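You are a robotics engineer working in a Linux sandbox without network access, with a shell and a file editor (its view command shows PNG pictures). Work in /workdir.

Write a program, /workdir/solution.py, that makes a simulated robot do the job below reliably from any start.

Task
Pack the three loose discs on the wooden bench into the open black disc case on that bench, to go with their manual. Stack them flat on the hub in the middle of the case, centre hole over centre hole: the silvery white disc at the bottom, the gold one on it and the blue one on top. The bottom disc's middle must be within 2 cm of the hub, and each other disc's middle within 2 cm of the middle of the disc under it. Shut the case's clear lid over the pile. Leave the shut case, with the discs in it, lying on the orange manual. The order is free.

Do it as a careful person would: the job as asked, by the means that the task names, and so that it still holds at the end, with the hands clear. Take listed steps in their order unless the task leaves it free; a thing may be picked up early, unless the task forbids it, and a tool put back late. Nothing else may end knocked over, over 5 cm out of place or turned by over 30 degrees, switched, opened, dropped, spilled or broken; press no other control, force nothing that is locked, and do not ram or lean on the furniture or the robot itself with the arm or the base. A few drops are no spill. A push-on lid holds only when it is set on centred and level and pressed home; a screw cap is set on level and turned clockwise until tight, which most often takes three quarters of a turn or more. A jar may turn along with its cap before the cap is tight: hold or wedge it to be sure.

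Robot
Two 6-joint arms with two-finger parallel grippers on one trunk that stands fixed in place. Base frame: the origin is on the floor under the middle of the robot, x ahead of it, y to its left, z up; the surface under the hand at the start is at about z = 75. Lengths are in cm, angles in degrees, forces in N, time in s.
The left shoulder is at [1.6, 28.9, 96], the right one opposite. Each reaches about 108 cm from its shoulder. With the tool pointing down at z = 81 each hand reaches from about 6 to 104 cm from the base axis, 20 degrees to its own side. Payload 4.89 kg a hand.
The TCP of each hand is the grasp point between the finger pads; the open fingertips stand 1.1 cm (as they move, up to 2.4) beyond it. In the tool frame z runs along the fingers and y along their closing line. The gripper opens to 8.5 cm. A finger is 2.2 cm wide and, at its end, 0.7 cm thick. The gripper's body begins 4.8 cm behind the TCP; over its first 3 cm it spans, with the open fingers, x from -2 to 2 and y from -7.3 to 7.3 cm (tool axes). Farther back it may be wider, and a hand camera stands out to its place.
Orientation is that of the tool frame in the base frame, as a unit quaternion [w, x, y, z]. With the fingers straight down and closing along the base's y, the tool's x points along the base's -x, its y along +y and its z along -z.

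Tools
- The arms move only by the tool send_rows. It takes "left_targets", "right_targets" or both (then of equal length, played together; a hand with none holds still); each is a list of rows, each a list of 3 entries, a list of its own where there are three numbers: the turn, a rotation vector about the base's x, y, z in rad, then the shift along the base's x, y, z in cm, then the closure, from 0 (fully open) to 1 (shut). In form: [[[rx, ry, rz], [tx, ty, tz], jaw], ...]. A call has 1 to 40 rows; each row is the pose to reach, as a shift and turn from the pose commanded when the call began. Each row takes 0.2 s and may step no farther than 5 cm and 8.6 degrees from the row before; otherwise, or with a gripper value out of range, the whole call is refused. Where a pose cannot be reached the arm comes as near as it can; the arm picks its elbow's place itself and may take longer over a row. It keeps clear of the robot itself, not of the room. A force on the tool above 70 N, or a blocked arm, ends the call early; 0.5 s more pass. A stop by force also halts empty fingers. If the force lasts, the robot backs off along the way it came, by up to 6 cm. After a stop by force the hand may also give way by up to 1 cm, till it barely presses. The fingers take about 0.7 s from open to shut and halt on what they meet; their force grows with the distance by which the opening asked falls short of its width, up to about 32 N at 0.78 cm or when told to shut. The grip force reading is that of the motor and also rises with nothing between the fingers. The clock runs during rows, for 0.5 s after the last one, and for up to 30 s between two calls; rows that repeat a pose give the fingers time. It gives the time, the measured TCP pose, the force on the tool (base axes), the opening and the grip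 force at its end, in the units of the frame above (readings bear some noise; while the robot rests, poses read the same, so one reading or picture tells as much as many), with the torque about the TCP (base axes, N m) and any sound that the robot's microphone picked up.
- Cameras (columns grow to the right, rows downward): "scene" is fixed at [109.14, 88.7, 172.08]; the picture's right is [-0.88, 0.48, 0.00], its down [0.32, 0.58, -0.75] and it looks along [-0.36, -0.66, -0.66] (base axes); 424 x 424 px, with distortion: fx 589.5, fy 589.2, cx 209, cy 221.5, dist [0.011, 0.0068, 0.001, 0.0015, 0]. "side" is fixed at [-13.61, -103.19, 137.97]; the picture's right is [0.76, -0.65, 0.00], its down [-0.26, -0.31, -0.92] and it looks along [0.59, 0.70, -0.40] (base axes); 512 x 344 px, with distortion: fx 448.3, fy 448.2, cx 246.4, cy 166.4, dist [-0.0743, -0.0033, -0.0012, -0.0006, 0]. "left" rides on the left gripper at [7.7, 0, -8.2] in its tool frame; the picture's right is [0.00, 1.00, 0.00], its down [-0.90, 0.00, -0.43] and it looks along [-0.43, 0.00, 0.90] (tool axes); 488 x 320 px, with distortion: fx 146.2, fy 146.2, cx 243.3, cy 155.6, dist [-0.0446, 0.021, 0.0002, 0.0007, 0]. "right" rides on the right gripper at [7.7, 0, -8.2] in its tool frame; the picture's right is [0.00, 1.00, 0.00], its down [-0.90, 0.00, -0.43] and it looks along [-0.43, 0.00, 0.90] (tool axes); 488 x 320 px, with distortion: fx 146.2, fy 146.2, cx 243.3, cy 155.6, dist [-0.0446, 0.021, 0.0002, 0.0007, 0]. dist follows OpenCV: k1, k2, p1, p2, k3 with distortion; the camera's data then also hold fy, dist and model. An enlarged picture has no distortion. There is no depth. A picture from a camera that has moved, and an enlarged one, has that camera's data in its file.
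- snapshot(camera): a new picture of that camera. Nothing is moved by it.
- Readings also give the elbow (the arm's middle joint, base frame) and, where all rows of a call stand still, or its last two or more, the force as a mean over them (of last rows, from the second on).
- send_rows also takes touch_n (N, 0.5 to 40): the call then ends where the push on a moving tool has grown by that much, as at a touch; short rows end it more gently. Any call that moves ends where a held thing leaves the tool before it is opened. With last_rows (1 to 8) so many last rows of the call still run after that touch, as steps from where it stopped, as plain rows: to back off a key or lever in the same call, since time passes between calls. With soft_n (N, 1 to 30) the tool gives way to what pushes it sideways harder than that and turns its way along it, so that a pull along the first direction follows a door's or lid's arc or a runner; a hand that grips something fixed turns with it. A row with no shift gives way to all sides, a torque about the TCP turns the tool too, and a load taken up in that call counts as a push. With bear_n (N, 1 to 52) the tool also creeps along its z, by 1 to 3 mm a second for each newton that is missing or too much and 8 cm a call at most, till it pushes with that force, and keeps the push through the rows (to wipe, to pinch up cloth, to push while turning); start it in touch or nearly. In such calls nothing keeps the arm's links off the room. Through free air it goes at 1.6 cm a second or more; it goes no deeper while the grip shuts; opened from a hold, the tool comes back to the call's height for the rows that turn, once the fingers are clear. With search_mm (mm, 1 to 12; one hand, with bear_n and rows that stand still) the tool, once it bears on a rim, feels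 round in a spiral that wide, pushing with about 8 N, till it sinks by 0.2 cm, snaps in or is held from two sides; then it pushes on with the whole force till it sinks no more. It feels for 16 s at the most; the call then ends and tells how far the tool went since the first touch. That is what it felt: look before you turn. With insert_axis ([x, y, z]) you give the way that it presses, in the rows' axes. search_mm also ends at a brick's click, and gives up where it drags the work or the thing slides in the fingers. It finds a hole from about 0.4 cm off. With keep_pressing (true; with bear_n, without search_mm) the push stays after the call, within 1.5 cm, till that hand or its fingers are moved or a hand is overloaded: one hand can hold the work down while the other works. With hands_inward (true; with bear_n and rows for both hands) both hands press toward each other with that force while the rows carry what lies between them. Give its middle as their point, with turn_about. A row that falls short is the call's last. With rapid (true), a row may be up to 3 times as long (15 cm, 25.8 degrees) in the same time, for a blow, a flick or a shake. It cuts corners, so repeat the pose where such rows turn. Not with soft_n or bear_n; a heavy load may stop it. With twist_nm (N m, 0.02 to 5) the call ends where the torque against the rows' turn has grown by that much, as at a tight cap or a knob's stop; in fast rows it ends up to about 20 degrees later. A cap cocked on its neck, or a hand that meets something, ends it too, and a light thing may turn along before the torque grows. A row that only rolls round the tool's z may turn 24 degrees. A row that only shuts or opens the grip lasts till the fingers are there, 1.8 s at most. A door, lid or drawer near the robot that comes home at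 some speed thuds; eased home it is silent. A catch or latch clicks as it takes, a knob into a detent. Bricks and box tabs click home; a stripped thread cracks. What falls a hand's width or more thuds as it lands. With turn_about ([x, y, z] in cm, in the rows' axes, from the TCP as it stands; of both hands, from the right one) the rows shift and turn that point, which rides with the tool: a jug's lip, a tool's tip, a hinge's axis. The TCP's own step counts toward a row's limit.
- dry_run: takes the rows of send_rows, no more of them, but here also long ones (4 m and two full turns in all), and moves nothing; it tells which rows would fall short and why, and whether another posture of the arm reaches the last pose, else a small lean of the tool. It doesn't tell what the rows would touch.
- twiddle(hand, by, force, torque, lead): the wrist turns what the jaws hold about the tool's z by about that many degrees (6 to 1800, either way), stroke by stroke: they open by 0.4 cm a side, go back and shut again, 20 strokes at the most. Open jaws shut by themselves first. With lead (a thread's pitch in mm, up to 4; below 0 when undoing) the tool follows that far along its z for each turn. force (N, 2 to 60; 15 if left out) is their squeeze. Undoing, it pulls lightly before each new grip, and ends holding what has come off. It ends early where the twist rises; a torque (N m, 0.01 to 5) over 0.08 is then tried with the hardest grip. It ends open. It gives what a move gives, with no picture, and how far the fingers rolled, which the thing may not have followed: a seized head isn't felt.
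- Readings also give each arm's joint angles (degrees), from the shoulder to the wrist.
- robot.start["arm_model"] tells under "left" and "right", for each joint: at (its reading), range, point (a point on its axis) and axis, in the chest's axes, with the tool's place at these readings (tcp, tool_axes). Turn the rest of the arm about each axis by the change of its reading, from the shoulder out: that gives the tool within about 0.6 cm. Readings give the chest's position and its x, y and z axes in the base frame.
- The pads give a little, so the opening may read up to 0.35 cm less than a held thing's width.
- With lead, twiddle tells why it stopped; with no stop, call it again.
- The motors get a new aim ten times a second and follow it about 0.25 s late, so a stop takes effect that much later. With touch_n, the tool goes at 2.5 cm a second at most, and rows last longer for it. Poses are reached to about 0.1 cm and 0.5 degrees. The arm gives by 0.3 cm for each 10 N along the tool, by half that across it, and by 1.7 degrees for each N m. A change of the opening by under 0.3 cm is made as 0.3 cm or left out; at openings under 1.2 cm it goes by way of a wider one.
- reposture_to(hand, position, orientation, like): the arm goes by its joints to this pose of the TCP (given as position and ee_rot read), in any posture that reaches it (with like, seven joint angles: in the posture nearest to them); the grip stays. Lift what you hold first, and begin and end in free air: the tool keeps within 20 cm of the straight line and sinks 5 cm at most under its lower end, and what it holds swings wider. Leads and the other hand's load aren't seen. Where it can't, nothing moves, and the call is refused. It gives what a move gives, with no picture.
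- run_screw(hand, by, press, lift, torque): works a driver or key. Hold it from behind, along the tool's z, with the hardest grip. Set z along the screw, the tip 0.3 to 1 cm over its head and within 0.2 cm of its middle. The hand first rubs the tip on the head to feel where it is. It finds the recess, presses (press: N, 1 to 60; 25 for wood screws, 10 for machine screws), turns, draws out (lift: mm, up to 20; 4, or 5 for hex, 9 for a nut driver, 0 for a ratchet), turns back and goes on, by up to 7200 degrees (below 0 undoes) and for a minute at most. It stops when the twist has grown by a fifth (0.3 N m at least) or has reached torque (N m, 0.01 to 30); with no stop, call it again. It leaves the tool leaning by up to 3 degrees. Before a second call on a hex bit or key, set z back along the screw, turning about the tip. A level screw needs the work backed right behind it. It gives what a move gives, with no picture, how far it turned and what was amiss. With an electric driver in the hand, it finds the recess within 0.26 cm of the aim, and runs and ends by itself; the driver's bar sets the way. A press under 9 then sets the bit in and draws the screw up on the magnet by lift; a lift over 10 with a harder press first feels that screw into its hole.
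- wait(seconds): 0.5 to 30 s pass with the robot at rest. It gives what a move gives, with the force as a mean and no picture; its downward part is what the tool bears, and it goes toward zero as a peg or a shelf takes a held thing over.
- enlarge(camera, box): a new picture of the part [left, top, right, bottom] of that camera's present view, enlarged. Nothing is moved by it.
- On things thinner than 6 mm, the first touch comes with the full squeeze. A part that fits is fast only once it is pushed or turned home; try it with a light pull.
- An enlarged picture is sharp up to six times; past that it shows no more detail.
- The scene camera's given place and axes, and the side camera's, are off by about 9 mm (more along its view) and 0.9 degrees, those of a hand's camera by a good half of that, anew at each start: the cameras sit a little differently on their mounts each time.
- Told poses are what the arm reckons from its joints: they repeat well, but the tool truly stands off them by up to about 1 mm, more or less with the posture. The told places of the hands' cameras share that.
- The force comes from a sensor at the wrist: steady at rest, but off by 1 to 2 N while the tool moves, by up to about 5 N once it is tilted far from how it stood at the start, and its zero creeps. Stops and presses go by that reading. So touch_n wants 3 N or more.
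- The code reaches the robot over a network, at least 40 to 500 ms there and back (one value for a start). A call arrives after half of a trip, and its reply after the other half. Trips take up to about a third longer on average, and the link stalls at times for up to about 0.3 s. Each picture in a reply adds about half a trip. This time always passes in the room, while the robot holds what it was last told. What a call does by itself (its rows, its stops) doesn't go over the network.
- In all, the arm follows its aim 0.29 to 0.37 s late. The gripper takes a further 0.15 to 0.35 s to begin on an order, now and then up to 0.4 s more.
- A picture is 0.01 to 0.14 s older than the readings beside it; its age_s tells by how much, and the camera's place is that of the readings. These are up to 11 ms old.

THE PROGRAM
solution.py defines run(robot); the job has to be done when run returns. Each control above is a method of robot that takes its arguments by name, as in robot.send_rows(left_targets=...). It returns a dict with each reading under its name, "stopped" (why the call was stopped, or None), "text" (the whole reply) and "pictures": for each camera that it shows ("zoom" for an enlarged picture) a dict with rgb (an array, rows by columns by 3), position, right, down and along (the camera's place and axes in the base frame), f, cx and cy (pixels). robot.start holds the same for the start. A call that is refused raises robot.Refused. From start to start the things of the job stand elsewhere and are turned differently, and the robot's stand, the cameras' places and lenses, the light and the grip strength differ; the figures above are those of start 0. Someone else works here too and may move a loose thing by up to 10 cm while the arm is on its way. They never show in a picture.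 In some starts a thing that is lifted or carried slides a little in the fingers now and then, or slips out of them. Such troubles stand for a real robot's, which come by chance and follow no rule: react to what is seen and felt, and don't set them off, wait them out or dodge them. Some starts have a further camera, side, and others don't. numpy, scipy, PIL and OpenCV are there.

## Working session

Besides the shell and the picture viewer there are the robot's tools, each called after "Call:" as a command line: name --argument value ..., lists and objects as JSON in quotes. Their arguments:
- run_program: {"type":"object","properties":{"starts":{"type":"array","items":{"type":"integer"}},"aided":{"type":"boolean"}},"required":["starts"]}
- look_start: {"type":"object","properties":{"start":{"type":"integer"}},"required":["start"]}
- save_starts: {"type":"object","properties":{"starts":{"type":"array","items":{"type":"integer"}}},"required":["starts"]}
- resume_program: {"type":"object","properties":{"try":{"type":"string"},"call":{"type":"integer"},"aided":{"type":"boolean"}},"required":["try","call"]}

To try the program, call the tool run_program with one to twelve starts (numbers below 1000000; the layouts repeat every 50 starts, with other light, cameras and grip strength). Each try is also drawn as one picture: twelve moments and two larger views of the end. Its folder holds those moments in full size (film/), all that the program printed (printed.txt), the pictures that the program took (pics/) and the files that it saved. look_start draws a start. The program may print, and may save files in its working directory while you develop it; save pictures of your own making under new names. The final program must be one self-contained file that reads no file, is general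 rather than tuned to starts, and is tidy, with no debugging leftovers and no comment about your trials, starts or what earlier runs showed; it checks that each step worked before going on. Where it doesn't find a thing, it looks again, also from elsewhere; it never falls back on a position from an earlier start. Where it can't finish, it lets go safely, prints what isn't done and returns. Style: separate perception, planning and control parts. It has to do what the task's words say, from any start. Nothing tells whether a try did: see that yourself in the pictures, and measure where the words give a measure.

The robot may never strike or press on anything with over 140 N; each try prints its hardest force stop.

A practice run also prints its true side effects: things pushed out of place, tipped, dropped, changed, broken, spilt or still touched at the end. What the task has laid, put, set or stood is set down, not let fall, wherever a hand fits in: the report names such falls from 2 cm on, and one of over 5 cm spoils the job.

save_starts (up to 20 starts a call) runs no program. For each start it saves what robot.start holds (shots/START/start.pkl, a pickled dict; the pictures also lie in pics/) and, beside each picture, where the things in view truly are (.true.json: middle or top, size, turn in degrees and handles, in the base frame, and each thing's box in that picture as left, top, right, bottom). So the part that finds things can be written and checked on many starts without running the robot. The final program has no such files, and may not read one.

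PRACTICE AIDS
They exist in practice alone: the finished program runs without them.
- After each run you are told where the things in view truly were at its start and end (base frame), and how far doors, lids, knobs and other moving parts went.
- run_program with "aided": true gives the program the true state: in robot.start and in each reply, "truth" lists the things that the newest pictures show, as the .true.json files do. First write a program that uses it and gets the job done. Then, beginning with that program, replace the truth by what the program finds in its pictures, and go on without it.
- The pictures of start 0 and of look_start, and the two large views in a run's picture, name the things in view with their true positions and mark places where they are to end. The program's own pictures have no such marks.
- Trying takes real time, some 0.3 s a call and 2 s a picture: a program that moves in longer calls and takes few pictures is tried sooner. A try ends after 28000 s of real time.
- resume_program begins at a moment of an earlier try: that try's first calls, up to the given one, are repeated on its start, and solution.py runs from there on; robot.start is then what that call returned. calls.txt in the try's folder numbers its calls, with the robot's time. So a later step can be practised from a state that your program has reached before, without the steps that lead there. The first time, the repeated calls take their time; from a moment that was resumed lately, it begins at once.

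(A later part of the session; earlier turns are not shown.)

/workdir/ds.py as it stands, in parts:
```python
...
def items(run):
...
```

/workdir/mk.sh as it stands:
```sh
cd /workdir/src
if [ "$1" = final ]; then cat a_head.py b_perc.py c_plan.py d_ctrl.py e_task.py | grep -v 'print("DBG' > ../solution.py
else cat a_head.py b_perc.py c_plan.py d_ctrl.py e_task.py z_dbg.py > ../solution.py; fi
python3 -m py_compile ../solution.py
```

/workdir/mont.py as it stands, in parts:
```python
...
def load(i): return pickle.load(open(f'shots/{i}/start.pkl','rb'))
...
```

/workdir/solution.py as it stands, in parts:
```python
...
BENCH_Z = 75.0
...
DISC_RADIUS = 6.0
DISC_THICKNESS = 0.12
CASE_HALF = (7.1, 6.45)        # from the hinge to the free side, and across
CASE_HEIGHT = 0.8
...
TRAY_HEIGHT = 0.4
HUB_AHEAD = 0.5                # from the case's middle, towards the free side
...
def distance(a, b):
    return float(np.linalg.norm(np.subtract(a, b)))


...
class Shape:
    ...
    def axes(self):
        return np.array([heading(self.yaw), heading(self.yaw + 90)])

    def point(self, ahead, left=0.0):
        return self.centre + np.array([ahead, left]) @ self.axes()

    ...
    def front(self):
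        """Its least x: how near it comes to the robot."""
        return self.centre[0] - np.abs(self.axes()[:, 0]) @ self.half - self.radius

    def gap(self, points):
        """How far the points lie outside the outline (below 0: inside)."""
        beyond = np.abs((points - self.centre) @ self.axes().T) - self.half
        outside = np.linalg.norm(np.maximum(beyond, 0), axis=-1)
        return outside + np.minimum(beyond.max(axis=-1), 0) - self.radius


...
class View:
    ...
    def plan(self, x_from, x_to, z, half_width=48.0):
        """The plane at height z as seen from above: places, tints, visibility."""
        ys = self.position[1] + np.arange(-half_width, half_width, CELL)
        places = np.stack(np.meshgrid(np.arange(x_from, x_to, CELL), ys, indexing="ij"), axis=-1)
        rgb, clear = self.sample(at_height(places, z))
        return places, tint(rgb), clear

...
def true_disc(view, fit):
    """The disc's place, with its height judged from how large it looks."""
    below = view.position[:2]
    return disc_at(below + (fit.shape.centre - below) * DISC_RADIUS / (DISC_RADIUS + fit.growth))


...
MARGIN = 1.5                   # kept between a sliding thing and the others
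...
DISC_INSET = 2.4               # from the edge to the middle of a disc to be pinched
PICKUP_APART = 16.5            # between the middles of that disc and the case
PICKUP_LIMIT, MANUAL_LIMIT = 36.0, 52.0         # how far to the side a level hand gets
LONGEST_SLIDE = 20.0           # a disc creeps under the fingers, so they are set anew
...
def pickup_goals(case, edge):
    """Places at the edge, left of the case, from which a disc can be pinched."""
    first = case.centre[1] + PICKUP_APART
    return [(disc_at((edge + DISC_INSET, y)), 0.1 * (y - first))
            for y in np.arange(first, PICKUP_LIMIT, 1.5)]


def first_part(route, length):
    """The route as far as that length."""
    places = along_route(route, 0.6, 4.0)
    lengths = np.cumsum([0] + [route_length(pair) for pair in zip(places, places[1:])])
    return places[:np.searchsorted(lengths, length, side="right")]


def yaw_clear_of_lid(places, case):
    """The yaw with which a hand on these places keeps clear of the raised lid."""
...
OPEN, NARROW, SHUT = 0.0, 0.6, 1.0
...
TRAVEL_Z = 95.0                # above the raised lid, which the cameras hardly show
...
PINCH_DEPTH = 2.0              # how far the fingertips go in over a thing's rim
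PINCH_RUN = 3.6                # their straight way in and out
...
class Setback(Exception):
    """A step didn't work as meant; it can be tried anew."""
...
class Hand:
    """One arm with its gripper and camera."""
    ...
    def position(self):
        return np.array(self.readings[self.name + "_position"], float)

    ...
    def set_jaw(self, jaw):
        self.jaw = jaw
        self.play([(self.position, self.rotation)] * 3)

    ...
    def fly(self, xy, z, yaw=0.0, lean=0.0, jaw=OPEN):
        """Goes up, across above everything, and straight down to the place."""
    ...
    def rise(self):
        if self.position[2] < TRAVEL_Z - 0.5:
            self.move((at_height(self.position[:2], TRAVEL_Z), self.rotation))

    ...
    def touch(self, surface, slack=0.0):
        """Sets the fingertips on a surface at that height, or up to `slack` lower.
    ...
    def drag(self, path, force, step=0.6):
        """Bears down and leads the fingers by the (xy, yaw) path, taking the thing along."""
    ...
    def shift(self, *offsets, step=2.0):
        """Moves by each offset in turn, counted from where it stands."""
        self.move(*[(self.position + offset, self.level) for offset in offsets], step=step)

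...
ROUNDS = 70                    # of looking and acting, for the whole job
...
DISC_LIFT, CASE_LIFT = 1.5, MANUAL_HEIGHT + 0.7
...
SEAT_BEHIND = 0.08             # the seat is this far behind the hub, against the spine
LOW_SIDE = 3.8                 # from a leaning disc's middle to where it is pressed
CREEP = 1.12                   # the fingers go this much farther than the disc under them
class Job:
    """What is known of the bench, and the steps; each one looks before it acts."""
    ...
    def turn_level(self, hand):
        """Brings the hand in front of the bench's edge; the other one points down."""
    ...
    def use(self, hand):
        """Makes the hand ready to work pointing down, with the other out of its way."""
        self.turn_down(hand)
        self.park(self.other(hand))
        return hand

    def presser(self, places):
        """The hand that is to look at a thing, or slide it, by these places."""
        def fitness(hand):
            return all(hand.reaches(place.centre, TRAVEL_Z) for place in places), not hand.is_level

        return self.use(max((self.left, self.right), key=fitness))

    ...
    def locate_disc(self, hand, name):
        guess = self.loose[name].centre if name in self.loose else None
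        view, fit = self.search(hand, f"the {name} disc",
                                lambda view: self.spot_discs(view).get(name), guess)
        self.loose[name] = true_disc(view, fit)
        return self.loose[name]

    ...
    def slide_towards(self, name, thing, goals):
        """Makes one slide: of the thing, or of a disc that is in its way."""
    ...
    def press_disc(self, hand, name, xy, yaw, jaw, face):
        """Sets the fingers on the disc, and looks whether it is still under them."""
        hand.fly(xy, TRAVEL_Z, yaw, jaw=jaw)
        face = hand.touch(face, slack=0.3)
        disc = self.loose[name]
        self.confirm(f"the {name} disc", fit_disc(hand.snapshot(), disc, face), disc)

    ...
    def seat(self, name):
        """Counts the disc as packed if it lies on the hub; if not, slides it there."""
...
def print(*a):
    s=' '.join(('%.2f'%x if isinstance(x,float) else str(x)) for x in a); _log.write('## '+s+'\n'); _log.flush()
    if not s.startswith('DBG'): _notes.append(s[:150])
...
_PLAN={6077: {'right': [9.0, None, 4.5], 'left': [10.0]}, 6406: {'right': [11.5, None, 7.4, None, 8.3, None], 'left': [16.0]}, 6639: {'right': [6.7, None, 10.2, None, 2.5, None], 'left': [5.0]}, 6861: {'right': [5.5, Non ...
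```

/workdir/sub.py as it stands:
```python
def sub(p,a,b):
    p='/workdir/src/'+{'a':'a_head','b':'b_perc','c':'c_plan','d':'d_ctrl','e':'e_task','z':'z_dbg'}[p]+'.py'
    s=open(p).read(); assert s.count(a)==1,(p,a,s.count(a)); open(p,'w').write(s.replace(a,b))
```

```bash
cd /workdir; grep -n -E "Setback" runs/018_start23/log.txt | cut -c1-100; grep -n -E "Setback" runs/018_start24/log.txt | cut -c1-100; awk '/INJECTED/{c++} c==3' runs/018_start23/log.txt | grep -v -E '^[0-9]+ (snap|enla) [^<]*$' | sed -e 's/ send / /; s/pack\/bring_to_edge\///; s/slide_towards\///' | head -40 | cut -c1-200
```

```text
78:## Setback: INJECTED drop
163:## Setback: INJECTED drop
175:## Setback: the gold disc seems to have moved
248:## Setback: the gold disc seems to have moved
321:## Setback: the gold disc seems to have moved
394:## Setback: the gold disc seems to have moved
479:## Setback: the gold disc seems to have moved
744:## Setback: INJECTED drop
86:## Setback: INJECTED drop
98:## Setback: the silver disc seems to have moved
183:## Setback: the silver disc seems to have moved
256:## Setback: the silver disc seems to have moved
329:## Setback: the silver disc seems to have moved
414:## Setback: the silver disc seems to have moved
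784:## Setback: the gold disc seems to have moved
823:## Setback: INJECTED drop
931:## Setback: INJECTED drop
## Setback: INJECTED drop
615 review_case/presser/use/park/stand_before/shift t1101 r n7 p[55.71,-20.77,75.59] F[-0.6,1.1,3.3] w0.0
## DBG case -6.30 0.74 -0.06 [ 68.09 -13.9 ] -0.54
618 locate_disc/search/look/fly t1104 l n8 p[66.83,-5.6,94.98] F[0.1,-0.3,0.1] w8.48
620 slide_disc/press_disc/fly t1108 l n6 p[63.93,-1.96,94.97] F[0.1,-0.1,0.0] w0.0
621 slide_disc/press_disc/touch/sink t1110 l n6 p[63.9,-1.98,79.0] F[-0.2,0.0,0.5] w0.0
622 slide_disc/press_disc/touch/descend_to_touch t1112 l n8 p[64.01,-2.0,77.79] F[0.0,0.1,1.6] w0.0 TOUCH
## DBG confirm b 0.39 0.45 0.59 0.68
624 slide_disc/drag t1116 l n16 p[64.11,5.2,77.38] F[-0.2,-3.4,5.8] w0.0 <B ([63.9,-5.6,75.7],149.0,6)>
625 review_case/locate_case/search/look/fly t1119 l n14 p[71.08,-13.87,94.79] F[-0.4,0.5,0.1] w8.51
## DBG case -5.75 0.72 -0.06 [ 68.08 -13.92] -0.56
628 locate_disc/search/look/fly t1122 l n8 p[66.84,-5.51,95.03] F[0.1,0.0,0.1] w8.51
630 slide_disc/press_disc/fly t1126 l n6 p[63.99,-1.94,94.97] F[-0.3,0.0,0.4] w0.0
631 slide_disc/press_disc/touch/sink t1128 l n6 p[63.98,-1.92,79.03] F[0.1,0.1,0.8] w0.0
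632 slide_disc/press_disc/touch/descend_to_touch t1130 l n8 p[63.99,-1.92,77.8] F[-0.1,0.2,1.4] w0.0 TOUCH
## DBG confirm b 0.38 0.45 0.55 0.65
634 slide_disc/drag t1134 l n16 p[64.19,5.13,77.39] F[-1.2,-3.5,5.7] w0.0
635 review_case/locate_case/search/look/fly t1138 l n14 p[71.07,-13.88,94.79] F[-0.4,0.6,0.3] w8.51
## DBG case -5.92 0.74 -0.06 [ 68.1  -13.91] -0.51
638 locate_disc/search/look/fly t1141 l n8 p[66.9,-5.49,94.97] F[-0.1,0.0,-0.1] w8.51
640 slide_disc/press_disc/fly t1144 l n6 p[63.96,-1.89,95.04] F[-0.1,-0.3,-0.1] w0.0
641 slide_disc/press_disc/touch/sink t1146 l n7 p[63.96,-1.89,78.94] F[-0.2,-0.1,0.3] w0.0
642 slide_disc/press_disc/touch/descend_to_touch t1148 l n8 p[63.96,-1.87,77.8] F[0.3,0.1,1.2] w0.0 TOUCH
## DBG confirm b 0.40 0.44 0.56 0.67
644 slide_disc/drag t1152 l n16 p[64.18,5.17,77.39] F[-0.7,-3.5,5.7] w0.0 <B ([63.9,-5.5,75.7],149.0,6)>
645 review_case/locate_case/search/look/fly t1156 l n14 p[71.15,-13.88,94.76] F[-0.2,0.3,0.4] w8.51
## DBG case -6.18 0.68 -0.06 [ 68.08 -13.9 ] -0.67
648 locate_disc/search/look/fly t1159 l n8 p[66.85,-5.37,94.95] F[0.2,0.0,0.0] w8.51
650 slide_disc/press_disc/fly t1162 l n6 p[63.96,-1.86,95.03] F[0.0,-0.2,-0.1] w0.0
651 slide_disc/press_disc/touch/sink t1164 l n7 p[63.97,-1.85,78.96] F[-0.3,0.1,0.3] w0.0
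652 slide_disc/press_disc/touch/descend_to_touch t1167 l n8 p[63.97,-1.9,77.79] F[0.0,0.0,1.0] w0.0 TOUCH
## DBG confirm b 0.38 0.43 0.55 0.66
654 slide_disc/drag t1171 l n16 p[64.2,5.13,77.41] F[-0.4,-3.1,5.2] w0.0
655 review_case/locate_case/search/look/fly t1174 l n14 p[71.06,-13.78,94.76] F[0.4,0.2,0.0] w8.51
## DBG case 5.62 0.65 -0.06 [ 68.11 -13.92] 179.45
658 locate_disc/search/look/fly t1177 l n8 p[66.94,-5.4,95.0] F[0.4,-0.1,0.1] w8.51
660 slide_disc/press_disc/fly t1180 l n6 p[64.01,-1.81,95.01] F[0.2,0.1,-0.2] w0.0
661 slide_disc/press_disc/touch/sink t1182 l n7 p[64.01,-1.78,79.01] F[0.1,-0.2,0.6] w0.0
662 slide_disc/press_disc/touch/descend_to_touch t1184 l n8 p[64.0,-1.82,77.79] F[0.1,-0.2,1.0] w0.0 TOUCH
## DBG confirm b 0.40 0.43 0.56 0.69
```

```bash
cd /workdir; f(){ sed -n $2,$3p runs/$1/log.txt | grep -E '<[SGBC] |Setback' | sed -e 's/ send / /; s/pack\/bring_to_edge\///; s/slide_towards\///; s/descend_to_touch/dtt/' | cut -c1-190; echo; }; f 018_start23 72 110; f 018_start23 158 560;  f 018_start24 80 480 | awk 'NR<8||NR%2' | tail -25
```

```text
64 pack/carry_disc/carry/carry/shift t123 r n9 p[58.44,-4.08,76.67] F[0.2,1.6,2.2] w0.11 <S ([64.1,-2.4,76.7],-85.0,0)>
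65 pack/carry_disc/carry/set_jaw t125 r n3 p[58.43,-4.07,76.67] F[-0.1,1.6,2.4] w2.41 <S ([64.1,-2.4,75.5],-85.0,5)>
66 pack/carry_disc/carry/shift t127 r n5 p[55.91,-6.61,76.68] F[-0.1,1.3,2.1] w2.41 <S ([63.8,-2.6,75.5],-82.0,4)>
## Setback: INJECTED drop
77 slide_disc/drag t145 l n13 p[64.29,6.29,77.52] F[-0.1,-1.5,5.5] w0.0 <S ([64.1,0.9,75.1],-82.0,0)> <C ([67.9,-13.3,75.4],176.0,0)>
86 pack/carry_disc/pinch/set_jaw t159 r n3 p[58.43,-0.79,75.14] F[0.1,0.5,2.1] w0.11 <S ([64.1,0.9,75.2],-82.0,0)>
87 pack/carry_disc/carry/carry/shift t161 r n5 p[58.43,-0.82,76.65] F[0.4,1.0,1.5] w0.11 <S ([64.1,0.9,76.7],-82.0,0)>
91 pack/carry_disc/carry/carry/shift t167 r n9 p[57.81,-14.57,76.65] F[-0.3,2.0,2.2] w0.11 <S ([63.5,-12.9,76.7],-82.0,0)>
93 pack/carry_disc/carry/carry/shift t168 r n3 p[57.91,-14.63,76.65] F[-0.1,1.8,2.1] w0.11 <S ([63.6,-12.9,76.7],-82.0,0)>
94 pack/carry_disc/carry/carry/shift t170 r n4 p[57.9,-14.58,75.94] F[-0.1,1.3,2.6] w0.11 <S ([63.6,-12.9,75.9],-82.0,0)>

134 pack/carry_disc/carry/carry/shift t244 r n21 p[58.0,-7.21,76.66] F[-0.5,1.7,2.2] w0.11 <G ([63.7,-5.5,76.7],-120.0,0)>
135 pack/carry_disc/carry/set_jaw t245 r n3 p[58.01,-7.18,76.67] F[-0.3,1.3,2.5] w2.41 <G ([63.7,-5.5,75.7],-120.0,7)>
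## Setback: INJECTED drop
145 slide_disc/press_disc/touch/dtt t261 l n8 p[63.91,-1.79,77.82] F[0.2,0.4,1.8] w0.0 TOUCH <S ([67.5,-13.3,75.5],-83.0,0)>
## Setback: the gold disc seems to have moved
157 slide_disc/drag t282 l n16 p[64.23,5.23,77.39] F[-1.0,-3.2,5.9] w0.0 <G ([63.7,-5.4,75.7],-120.0,6)>
167 slide_disc/drag t300 l n16 p[64.15,5.28,77.4] F[-0.9,-3.4,5.9] w0.0 <G ([63.8,-5.4,75.7],-120.0,6)>
177 slide_disc/drag t318 l n16 p[64.19,5.28,77.39] F[-0.4,-3.3,5.7] w0.0 <G ([63.8,-5.3,75.7],-120.0,6)>
187 slide_disc/drag t336 l n16 p[64.21,5.32,77.37] F[-0.4,-3.0,5.2] w0.0 <G ([63.8,-5.3,75.7],-119.0,6)>
197 slide_disc/drag t355 l n17 p[64.23,5.91,77.38] F[-0.4,-3.4,5.7] w0.0 <G ([63.9,-5.2,75.7],-119.0,6)>
## Setback: the gold disc seems to have moved
215 slide_disc/press_disc/touch/dtt t385 l n8 p[63.98,-1.56,77.79] F[0.1,0.5,2.0] w0.0 TOUCH <C ([68.0,-13.3,75.4],176.0,0)>
217 slide_disc/drag t389 l n17 p[64.16,5.83,77.39] F[-0.1,-3.1,5.4] w0.0 <C ([67.9,-13.3,75.4],176.0,0)>
225 slide_disc/press_disc/touch/dtt t403 l n8 p[64.05,-1.51,77.81] F[-0.1,0.3,1.5] w0.0 TOUCH <C ([68.0,-13.3,75.4],176.0,0)>
227 slide_disc/drag t407 l n17 p[64.16,5.83,77.38] F[0.7,-3.0,5.3] w0.0 <G ([63.9,-5.1,75.7],-119.0,6)>
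237 slide_disc/drag t426 l n17 p[64.14,5.8,77.38] F[-1.1,-3.4,6.2] w0.0 <G ([63.9,-5.0,75.7],-119.0,6)>
247 slide_disc/drag t444 l n17 p[64.18,5.81,77.4] F[-0.4,-3.0,5.6] w0.0 <G ([64.0,-5.0,75.7],-118.0,6)>
257 slide_disc/drag t462 l n16 p[64.1,5.79,77.37] F[-0.3,-3.0,5.5] w0.0 <G ([64.0,-4.9,75.7],-118.0,6)>
## Setback: the gold disc seems to have moved
277 slide_disc/drag t496 l n16 p[64.14,5.76,77.4] F[-0.1,-4.1,7.4] w0.0 <G ([64.0,-4.8,75.7],-118.0,6)>
285 slide_disc/press_disc/touch/dtt t510 l n8 p[64.13,-1.17,77.77] F[0.4,0.1,1.9] w0.0 TOUCH <G ([64.0,-4.9,75.7],-118.0,6)>
287 slide_disc/drag t514 l n16 p[64.06,5.84,77.39] F[-0.4,-3.1,5.8] w0.0 <G ([64.1,-4.8,75.7],-118.0,6)>
297 slide_disc/drag t533 l n16 p[64.11,5.82,77.39] F[-0.8,-3.3,6.0] w0.0 <G ([64.1,-4.7,75.7],-117.0,6)>
317 slide_disc/drag t570 l n17 p[64.07,6.43,77.4] F[-1.0,-2.6,5.7] w0.0 <G ([64.1,-4.6,75.7],-117.0,6)>
## Setback: the gold disc seems to have moved
337 slide_disc/drag t605 l n17 p[64.06,6.45,77.38] F[0.5,-2.6,5.2] w0.0 <G ([64.2,-4.5,75.7],-117.0,6)>
345 slide_disc/press_disc/touch/dtt t619 l n8 p[64.07,-0.83,77.76] F[0.4,0.5,1.6] w0.0 TOUCH <G ([64.2,-4.6,75.7],-117.0,6)>
347 slide_disc/drag t623 l n17 p[64.1,6.39,77.39] F[-0.6,-3.4,5.6] w0.0 <G ([64.2,-4.5,75.7],-117.0,6)>
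357 slide_disc/drag t642 l n17 p[63.95,6.4,77.38] F[-0.4,-3.0,5.6] w0.0 <G ([64.2,-4.4,75.7],-117.0,6)>
367 slide_disc/drag t660 l n16 p[64.02,6.36,77.4] F[0.0,-3.0,5.3] w0.0 <G ([64.2,-4.4,75.7],-116.0,6)>
377 slide_disc/drag t678 l n16 p[64.04,6.32,77.38] F[-0.5,-3.1,5.6] w0.0 <G ([64.3,-4.3,75.6],-116.0,6)>
## Setback: the gold disc seems to have moved
407 slide_disc/drag t731 l n16 p[64.01,6.33,77.39] F[-0.3,-4.1,7.2] w0.0 <G ([64.3,-4.2,75.6],-116.0,5)>
415 slide_disc/press_disc/touch/dtt t745 l n8 p[64.22,-0.54,77.77] F[-0.3,0.3,1.6] w0.0 TOUCH <G ([64.3,-4.2,75.6],-116.0,6)>
417 slide_disc/drag t749 l n16 p[64.03,6.43,77.39] F[-0.7,-3.0,5.4] w0.0 <G ([64.3,-4.1,75.6],-116.0,5)>
427 slide_disc/drag t767 l n17 p[63.97,7.03,77.39] F[0.6,-2.6,7.2] w0.0 <G ([64.4,-4.1,75.6],-116.0,5)>
437 slide_disc/drag t785 l n17 p[63.93,6.98,77.41] F[-0.2,-2.7,4.8] w0.0 <G ([64.4,-4.0,75.6],-115.0,5)>
447 slide_disc/drag t804 l n17 p[64.02,6.93,77.39] F[-0.3,-3.7,6.4] w0.0 <C ([68.0,-13.3,75.4],175.0,0)>
457 slide_disc/drag t822 l n17 p[63.97,6.98,77.4] F[-0.2,-2.8,5.0] w0.0 <G ([64.4,-3.9,75.6],-115.0,5)>

71 pack/carry_disc/carry/carry/shift t162 r n8 p[48.31,-8.74,76.66] F[-1.6,-1.5,-3.5] w0.13 <S ([54.0,-7.0,76.7],-96.0,0)>
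72 pack/carry_disc/carry/set_jaw t165 r n3 p[48.32,-8.73,76.67] F[-1.5,-1.9,-3.0] w2.41 <S ([54.0,-7.0,75.8],-96.0,7)>
## Setback: INJECTED drop
82 slide_disc/press_disc/touch/dtt t184 l n8 p[54.09,-3.4,77.87] F[-0.5,0.5,1.0] w0.0 TOUCH <C ([58.3,-14.1,75.4],177.0,0)>
## Setback: the silver disc seems to have moved
104 slide_disc/drag t230 l n17 p[54.15,3.97,77.4] F[-1.4,-3.1,6.0] w0.0 <S ([54.0,-6.9,75.8],-96.0,7)>
114 slide_disc/drag t252 l n16 p[54.11,3.83,77.38] F[-2.4,-3.0,5.4] w0.0 <S ([54.1,-6.9,75.8],-96.0,7)>
134 slide_disc/drag t295 l n16 p[54.15,3.77,77.4] F[-1.7,-4.8,7.8] w0.0 <S ([54.1,-6.7,75.8],-96.0,7)>
144 slide_disc/drag t316 l n16 p[54.09,3.81,77.41] F[-1.0,-3.2,6.2] w0.0 <S ([54.1,-6.7,75.8],-96.0,7)>
174 slide_disc/drag t379 l n16 p[54.12,3.89,77.39] F[0.1,-3.8,5.7] w0.0 <S ([54.1,-6.6,75.8],-95.0,7)>
204 slide_disc/drag t444 l n17 p[54.12,4.53,77.41] F[-1.1,-3.3,5.9] w0.0 <S ([54.1,-6.4,75.8],-95.0,7)> <L 101>
224 slide_disc/drag t485 l n17 p[54.16,4.48,77.39] F[-0.6,-2.9,6.0] w0.0 <S ([54.2,-6.4,75.8],-95.0,7)>
244 slide_disc/drag t528 l n16 p[54.13,4.44,77.42] F[-0.7,-3.1,6.2] w0.0 <S ([54.2,-6.2,75.7],-95.0,6)>
## Setback: the silver disc seems to have moved
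304 slide_disc/drag t654 l n16 p[54.14,4.6,77.39] F[-1.5,-2.0,5.4] w0.0 <S ([54.3,-5.9,75.7],-94.0,6)>
334 slide_disc/drag t719 l n17 p[54.1,5.18,77.39] F[-0.3,-3.1,5.5] w0.0 <S ([54.3,-5.7,75.7],-94.0,6)> <C ([58.3,-14.1,75.4],176.0,0)>
364 slide_disc/drag t782 l n16 p[54.14,5.06,77.42] F[-1.3,-3.1,6.5] w0.0 <S ([54.3,-5.6,75.7],-94.0,6)>
384 slide_disc/drag t824 l n16 p[54.04,5.12,77.41] F[0.3,-2.3,5.4] w0.0 <S ([54.4,-5.5,75.7],-94.0,6)>
```

```bash
cd /workdir; for r in 018_start19 018_start25; do grep -E '<[SGBC] |Setback' runs/$r/log.txt | sed -e 's/ send / /; s/pack\/bring_to_edge\///; s/slide_towards\///; s/descend_to_touch/dtt/' | grep -A4 INJECT | cut -c1-190; echo; done;  grep -E '<[SGBC] |Setback' runs/018_start24/log.txt | sed -e 's/ send / /; s/pack\/bring_to_edge\///; s/slide_towards\///; s/descend_to_touch/dtt/' | tail -32 | cut -c1-170
```

```text
## Setback: INJECTED drop
97 slide_disc/drag t178 l n17 p[59.23,6.2,77.42] F[-0.3,-3.1,4.7] w0.0 <S ([58.9,-4.8,75.6],-163.0,5)>
105 slide_disc/press_disc/touch/dtt t192 l n8 p[59.04,-1.13,77.8] F[-0.6,0.2,1.3] w0.0 TOUCH <S ([59.0,-4.8,75.6],-163.0,5)>
107 slide_disc/drag t196 l n17 p[59.25,6.23,77.41] F[-1.1,-3.9,7.3] w0.0 <S ([59.0,-4.7,75.6],-163.0,5)> <C ([63.1,-14.1,75.4],177.0,0)>
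127 slide_disc/drag t233 l n17 p[59.17,6.24,77.41] F[-1.2,-3.1,4.7] w0.0 <S ([59.0,-4.6,75.6],-163.0,5)>
--
## Setback: INJECTED drop
259 pack/seat/drag t452 l n25 p[63.37,-14.81,76.76] F[-0.2,-0.5,1.7] w8.52 <S ([62.7,-14.1,75.5],-160.0,0)> <G ([62.6,-14.2,75.6],0.0,0)> <C ([63.1,-14.2,75.4],179.0,0)>
271 slide_disc/drag t475 l n31 p[59.9,36.42,77.45] F[0.7,1.8,5.5] w3.4 <B ([60.4,38.7,75.1],104.0,0)>
280 slide_disc/drag t491 l n16 p[59.06,35.25,77.44] F[0.0,2.2,6.4] w3.4 <B ([59.3,36.1,75.1],104.0,0)>
281 locate_disc/search/look/fly t494 l n10 p[62.13,35.45,94.81] F[-0.7,0.2,0.0] w8.52 <B ([59.2,36.1,75.1],104.0,0)>
--
## Setback: INJECTED drop
347 clear_hands/set_down/put_back/shift t624 l n12 p[53.37,-7.76,77.85] F[-4.1,-0.4,0.1] w1.04 <S ([60.0,-13.9,77.7],-158.0,1)> <G ([59.9,-14.0,77.8],2.0,1)> <B ([60.0,-14.0,78.0],106.0,1)> 
348 clear_hands/set_down/put_back/shift t627 l n7 p[53.37,-7.78,75.65] F[-3.9,-0.9,0.3] w1.04 <S ([60.0,-14.0,75.5],-158.0,0)> <G ([59.9,-14.0,75.7],2.0,0)> <B ([60.0,-14.0,75.8],106.0,0)> <
349 clear_hands/withdraw/let_go/set_jaw t629 l n3 p[53.37,-7.78,75.65] F[-4.0,-0.6,0.3] w2.56 <G ([59.9,-14.0,75.6],2.0,0)> <B ([60.0,-14.0,75.7],106.0,0)> <C ([60.4,-14.0,75.4],-178.0,0)>
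362 shelve/shelve/carry_case/carry_case/pinch/set_jaw t651 l n3 p[53.51,-7.9,75.54] F[-3.8,-0.4,-0.5] w1.04 <B ([60.0,-14.0,75.8],106.0,0)>

## Setback: INJECTED drop
81 pack/seat/drag t167 l n27 p[63.43,-14.81,76.68] F[-0.8,0.3,-0.3] w8.51 <S ([62.7,-14.0,75.5],20.0,0)> <C ([63.2,-14.0,75.4],-177.0,0)>
93 slide_disc/drag t188 l n17 p[59.85,20.65,77.45] F[1.6,0.2,6.7] w3.4 <G ([60.2,20.7,75.1],14.0,0)>
100 slide_disc/drag t200 l n6 p[59.22,20.6,77.47] F[1.1,0.1,7.8] w3.45 <G ([59.3,20.6,75.1],14.0,0)>
101 locate_disc/search/look/fly t203 l n10 p[62.08,20.59,94.66] F[-0.7,-0.1,-0.4] w8.51 <G ([59.2,20.6,75.1],14.0,0)>
--
## Setback: INJECTED drop
183 slide_disc/drag t368 l n12 p[59.4,6.84,77.53] F[0.2,-1.9,4.8] w0.0 <S ([62.8,-14.0,75.5],19.0,0)> <B ([59.2,2.5,75.1],-34.0,0)> <C ([63.3,-14.0,75.4],-178.0,0)>
192 pack/carry_disc/pinch/set_jaw t384 r n3 p[53.52,0.92,75.2] F[-2.1,1.7,1.6] w0.12 <B ([59.2,2.5,75.2],-34.0,0)>
193 pack/carry_disc/carry/carry/shift t386 r n5 p[53.5,0.91,76.62] F[-2.8,1.9,0.9] w0.12 <B ([59.2,2.5,76.6],-34.0,0)>
194 pack/carry_disc/locate_case/search/look/fly t389 l n10 p[66.3,-13.89,95.0] F[0.1,-0.7,-0.8] w8.51 <B ([59.2,2.5,76.7],-34.0,0)>
--
## Setback: INJECTED drop
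253 clear_hands/set_down/put_back/shift t511 l n10 p[53.27,-7.83,77.86] F[2.5,0.2,-3.6] w1.03 <S ([59.6,-14.1,77.8],17.0,1)> <G ([59.6,-14.1,77.9],11.0,1)> <B ([59.7,-14.2,78.0],-36.0,1)> <C
254 clear_hands/set_down/put_back/shift t514 l n7 p[53.41,-7.85,75.7] F[2.4,0.1,-2.7] w1.03 <S ([59.7,-14.2,75.6],16.0,0)> <G ([59.7,-14.2,75.7],11.0,0)> <B ([59.8,-14.3,75.9],-37.0,0)> <C (
255 clear_hands/withdraw/let_go/set_jaw t516 l n3 p[53.41,-7.85,75.68] F[1.8,-0.3,-3.8] w2.53 <S ([59.7,-14.2,75.5],16.0,0)> <G ([59.7,-14.2,75.6],11.0,0)> <B ([59.8,-14.3,75.7],-37.0,0)> <C
268 shelve/shelve/carry_case/carry_case/pinch/set_jaw t540 l n3 p[53.44,-7.84,75.59] F[1.9,0.3,-3.5] w1.03 <B ([59.8,-14.3,75.8],-37.0,0)>

626 pack/carry_disc/let_go/set_jaw t1332 r n3 p[48.03,-17.65,75.94] F[-1.2,-2.9,-2.7] w1.68 <S ([53.7,-16.0,75.9],-91.0,0)>
635 pack/seat/drag t1350 l n18 p[58.56,-15.92,76.85] F[-0.8,0.7,1.0] w8.51 <S ([57.7,-16.0,75.5],-91.0,0)>
644 slide_disc/press_disc/touch/sink t1366 l n7 p[60.65,25.14,78.51] F[-0.3,-0.1,1.1] w3.4 <G ([65.0,23.6,75.1],175.0,0)>
## Setback: the gold disc seems to have moved
659 slide_disc/drag t1399 l n23 p[55.01,23.12,77.45] F[0.7,0.4,4.2] w3.43 <G ([57.0,23.2,75.1],175.0,0)>
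665 slide_disc/drag t1412 l n10 p[54.07,23.08,77.45] F[1.7,-0.1,6.7] w3.37 <G ([54.5,23.2,75.1],175.0,0)>
666 locate_disc/search/look/fly t1414 l n10 p[57.06,23.05,94.8] F[-0.3,-0.1,0.8] w8.51 <G ([54.4,23.3,75.1],175.0,0)>
672 pack/carry_disc/pinch/set_jaw t1427 r n3 p[48.75,21.57,75.17] F[-1.2,-2.7,-2.7] w0.13 <G ([54.4,23.2,75.2],175.0,0)>
673 pack/carry_disc/carry/carry/shift t1429 r n5 p[48.72,21.61,76.68] F[-1.4,-3.3,-3.3] w0.13 <G ([54.4,23.2,76.7],175.0,0)>
677 pack/carry_disc/carry/carry/shift t1439 r n17 p[48.19,-7.41,76.67] F[-1.6,-2.9,-2.9] w0.13 <G ([53.9,-5.8,76.7],175.0,1)>
678 pack/carry_disc/carry/set_jaw t1441 r n3 p[48.19,-7.4,76.66] F[-1.5,-2.9,-2.9] w2.41 <G ([53.9,-5.8,75.6],175.0,5)>
679 pack/carry_disc/carry/shift t1443 r n5 p[45.67,-9.95,76.67] F[-0.7,-2.5,-2.5] w2.41 <G ([53.5,-6.0,75.6],179.0,5)>
## Setback: INJECTED drop
690 slide_disc/drag t1465 l n16 p[54.51,4.32,77.52] F[-1.2,-1.8,7.2] w0.0 <S ([57.2,-14.8,75.5],-97.0,0)> <G ([54.2,-0.4,75.1],179.0,0)> <L 103> <C ([57.6,-14.8,75.4],174
691 review_case/locate_case/search/look/fly t1469 l n14 p[61.1,-15.89,94.82] F[-0.9,0.6,1.0] w8.48 <G ([54.1,-0.4,75.1],179.0,0)>
704 pack/slide_to_station/slide_case/drag t1487 l n7 p[57.67,-15.96,76.61] F[-0.9,2.4,6.2] w8.55 <S ([57.7,-16.0,75.5],-91.0,0)> <C ([58.2,-16.0,75.4],179.0,0)>
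713 pack/carry_disc/pinch/set_jaw t1504 r n3 p[48.5,-2.04,75.16] F[-1.6,-2.9,-2.5] w0.13 <G ([54.1,-0.4,75.2],179.0,0)>
714 pack/carry_disc/carry/carry/shift t1506 r n5 p[48.47,-2.04,76.58] F[-1.1,-3.1,-3.2] w0.13 <G ([54.1,-0.4,76.6],179.0,0)>
718 pack/carry_disc/carry/carry/shift t1514 r n10 p[48.09,-17.52,76.64] F[-0.9,-2.4,-2.8] w0.13 <G ([53.7,-15.9,76.6],179.0,0)>
720 pack/carry_disc/carry/carry/shift t1516 r n3 p[48.18,-17.52,76.63] F[-1.5,-2.6,-2.9] w0.13 <G ([53.8,-15.9,76.7],179.0,0)>
721 pack/carry_disc/carry/carry/shift t1518 r n4 p[48.19,-17.5,75.94] F[-1.0,-2.6,-2.6] w0.13 <G ([53.8,-15.9,76.0],179.0,0)>
722 pack/carry_disc/let_go/set_jaw t1520 r n3 p[48.18,-17.49,75.94] F[-1.1,-2.3,-2.6] w1.68 <G ([53.8,-15.9,75.9],179.0,0)>
731 pack/seat/drag t1538 l n18 p[58.61,-15.96,76.89] F[-0.3,0.4,0.7] w8.48 <G ([57.7,-16.0,75.6],179.0,0)>
743 slide_disc/drag t1567 l n37 p[55.0,36.34,77.46] F[0.0,1.4,6.7] w3.4 <B ([55.7,39.3,75.1],7.0,0)>
752 slide_disc/drag t1585 l n12 p[54.07,34.92,77.47] F[0.6,1.2,4.0] w3.43 <B ([54.4,36.1,75.1],8.0,0)>
759 pack/carry_disc/pinch/set_jaw t1601 r n3 p[48.7,34.44,75.15] F[-1.5,-2.9,-2.4] w0.13 <B ([54.4,36.0,75.2],8.0,0)>
760 pack/carry_disc/carry/carry/shift t1603 r n5 p[48.69,34.42,76.68] F[-1.3,-2.8,-3.4] w0.13 <B ([54.4,36.0,76.8],8.0,0)>
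761 pack/carry_disc/locate_case/search/look/fly t1608 l n18 p[61.12,-15.91,95.03] F[-0.5,0.9,0.6] w8.48 <B ([54.4,36.1,76.8],8.0,0)>
764 pack/carry_disc/carry/carry/shift t1616 r n27 p[48.13,-15.01,76.64] F[-1.6,-2.6,-2.6] w0.13 <B ([53.9,-13.4,76.7],8.0,0)>
765 pack/carry_disc/carry/set_jaw t1618 r n3 p[48.13,-15.0,76.63] F[-1.5,-2.4,-2.7] w2.41 <B ([53.9,-13.4,75.9],8.0,0)>
## Setback: INJECTED drop
775 pack/seat/drag t1638 l n20 p[58.58,-16.38,76.91] F[-0.4,0.3,1.6] w8.48 <S ([57.8,-16.0,75.5],-92.0,0)> <G ([57.7,-16.0,75.6],178.0,0)> <B ([57.9,-15.9,75.7],5.0,0)>
```

```bash
cd /workdir; python3 - <<'E'
from sub import sub
sub('e','''        """A disc that leans on the case is drawn by its low side, so that the case stays."""
        leans = self.leans_on_case(route[0])
        places = first_part(route, DISC_RADIUS + MARGIN if leans else LONGEST_SLIDE)
        start, end = places[0].centre, places[-1].centre
        stretch = CREEP if distance(start, end) < 5 else 1.0
        grip = start + (end - start) * (LOW_SIDE / distance(start, end) if leans else -0.08)
        hand = self.presser(places)
        yaw = yaw_clear_of_lid(places[::3] + places[-1:], self.case)
        self.press_disc(hand, name, grip, yaw, SHUT if leans else NARROW,
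                        BENCH_Z + DISC_THICKNESS + TRAY_HEIGHT * leans)
''','''        places = first_part(route, LONGEST_SLIDE)
        hand = self.presser(places)
        yaw = yaw_clear_of_lid(places[::3] + places[-1:], self.case)
        start, end = places[0].centre, places[-1].centre
        stretch = CREEP if distance(start, end) < 5 else 1.0
        grip = start + (start - end) * 0.08
        self.press_disc(hand, name, grip, yaw, NARROW, BENCH_Z + DISC_THICKNESS)
''')
sub('e','''LOW_SIDE = 3.8                 # from a leaning disc's middle to where it is pressed
''','')
sub('e','''
    def leans_on_case(self, disc):
        return self.case.gap(disc.centre) < DISC_RADIUS - 0.3
''','')
sub('e','''        if self.case.gap(self.loose[name].centre) < 0:
            self.seat(name)''','''        if self.needs_no_carrying(self.loose[name]):
            self.seat(name)''')
sub('e','''    def can_pinch(self, disc, slack):
        return (abs(disc.centre[0] - self.edge - DISC_INSET) < slack
                and self.case.centre[1] + PICKUP_APART - 3 < disc.centre[1] < PICKUP_LIMIT + 4)
''','''    def overlaps_case(self, disc):
        return self.case.gap(disc.centre) < DISC_RADIUS - 0.3

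    def can_pinch(self, disc):
        """A fallen disc that leans on the case is taken as it lies, if that can be done."""
        slack = 1.0 if self.overlaps_case(disc) else 0.5
        return (abs(disc.centre[0] - self.edge - DISC_INSET) < slack
                and self.case.gap(disc.centre) > 1.0
                and self.case.centre[1] + CASE_HALF[1] < disc.centre[1] < PICKUP_LIMIT + 4)

    def needs_no_carrying(self, disc):
        return self.overlaps_case(disc) and not self.can_pinch(disc)
''')
sub('e','''        """True once it can be pinched; False where the case has to be looked at first."""
''','''        """True once it can be pinched; False if it turns out to lie on the case."""
''')
sub('e','''            if self.can_pinch(disc, 0.5):
                return True
            if self.case.gap(disc.centre) < 0:
                return False
            self.slide_towards(name, disc, pickup_goals(self.case, self.edge))
            if self.leans_on_case(disc):
                return False
''','''            if self.can_pinch(disc) or self.overlaps_case(disc):
                return self.can_pinch(disc)
            self.slide_towards(name, disc, pickup_goals(self.case, self.edge))
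''')
sub('e','''            x = min(disc.front() + PINCH_DEPTH, self.edge - 1.25)
            return np.array([x, disc.centre[1], BENCH_Z + 0.15])
''','''            past_case = self.case.front() + self.case.gap(disc.centre) - 1.9
            x = min(disc.front() + PINCH_DEPTH, self.edge - 1.25, past_case)
            z = BENCH_Z + 0.15 + CASE_HEIGHT * self.overlaps_case(disc)
            return np.array([x, disc.centre[1], z])
''')
sub('e','''        hand.carry((0, 0, DISC_LIFT), step=0.5)
''','''        hand.carry((0, 0, BENCH_Z + 0.15 + DISC_LIFT - hand.position[2]), step=0.5)
''')
sub('e','''        if fit is None:
            self.locate_disc(self.presser([self.case]), name)
            return
        disc = self.loose[name] = true_disc(self.case_view, fit)
        miss = self.case.point(HUB_AHEAD - SEAT_BEHIND) - disc.centre
        print("DBG seat", self.case.axes() @ miss, fit.growth, fit.support)
''','''        if fit is not None:
            self.loose[name] = true_disc(self.case_view, fit)
        elif not self.needs_no_carrying(self.locate_disc(self.presser([self.case]), name)):
            return
        disc = self.loose[name]
        miss = self.case.point(HUB_AHEAD - SEAT_BEHIND) - disc.centre
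        print("DBG seat", self.case.axes() @ miss, fit and (fit.growth, fit.support))
''')
E
cat > y_fault.py <<'E'

# ---- fault injection
_F={}
_carry=Hand.carry
def carry(self,offset,step=2.0):
    offset=np.asarray(offset,float); key=self.name
    if key=='left' and abs(offset[1])>10 and _F.get(key):
        left=_F[key].pop(0)
        if left is not None:
            _carry(self,offset*(1-left/abs(offset[1])),step)
            self.set_jaw(0.65); self.shift(-PINCH_RUN*self.level_axis,step=1.8); self.set_jaw(SHUT)
            raise Setback('INJECTED drop')
    if key=='right' and abs(offset[1])>5 and _F.get(key):
        left=_F[key].pop(0)
        if left is not None:
            left,dx=left if isinstance(left,tuple) else (left,0)
            _carry(self,offset*(1-left/abs(offset[1]))+(dx,0,0),step)
            self.set_jaw(0.72); self.shift(-PINCH_RUN*self.level_axis,step=1.8); self.set_jaw(SHUT)
            raise Setback('INJECTED drop')
    _carry(self,offset,step)
Hand.carry=carry
_cp=Job.can_pinch
def can_pinch(self,disc):
    if _F.get('nopinch') and self.overlaps_case(disc): return False
    return _cp(self,disc)
Job.can_pinch=can_pinch
_shelve=Job.shelve
def shelve(self):
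    if _F.get('stop'): self.shelved=True; return
    if _F.get('push'):
        d,t=_F.pop('push'); self.turn_level(self.left); h=self.use(self.right); c=self.manual.centre
        h.fly(c,TRAVEL_Z); h.touch(76.6); h.drag([(c+d,t)],6.0); h.rise(); print('INJECTED push')
    _shelve(self)
Job.shelve=shelve
_run2=run
def run(robot):
    global ROUNDS
    k=int(robot.start['left_position'][0]*100+.5)
    _F.update(_PLAN[k]); ROUNDS=_F.get('rounds',30); _run2(robot)
E
cat > mkf.py <<'E'
import pickle,subprocess,sys
def build(plan):
    subprocess.run(['bash','mk.sh'])
    P={int(pickle.load(open(f'shots/{s%50}/start.pkl','rb'))['left_position'][0]*100+.5):v for s,v in plan.items()}
    open('solution.py','a').write(open('y_fault.py').read()+f'\n_PLAN={P!r}\n')
    subprocess.run(['python3','-m','py_compile','solution.py'])
E
python3 - <<'E'
from mkf import build
build({26:dict(right=[11.5,9.5,8.3,None,7.7,None,7.0,None],stop=1),
       27:dict(right=[8.0,None,9.5,None,11.5,None],nopinch=1,stop=1,rounds=24),
       28:dict(right=[10.5,None,(8.0,-0.7),None,(9.0,0.6),None],stop=1)})
E
```

```text
(no output)
```

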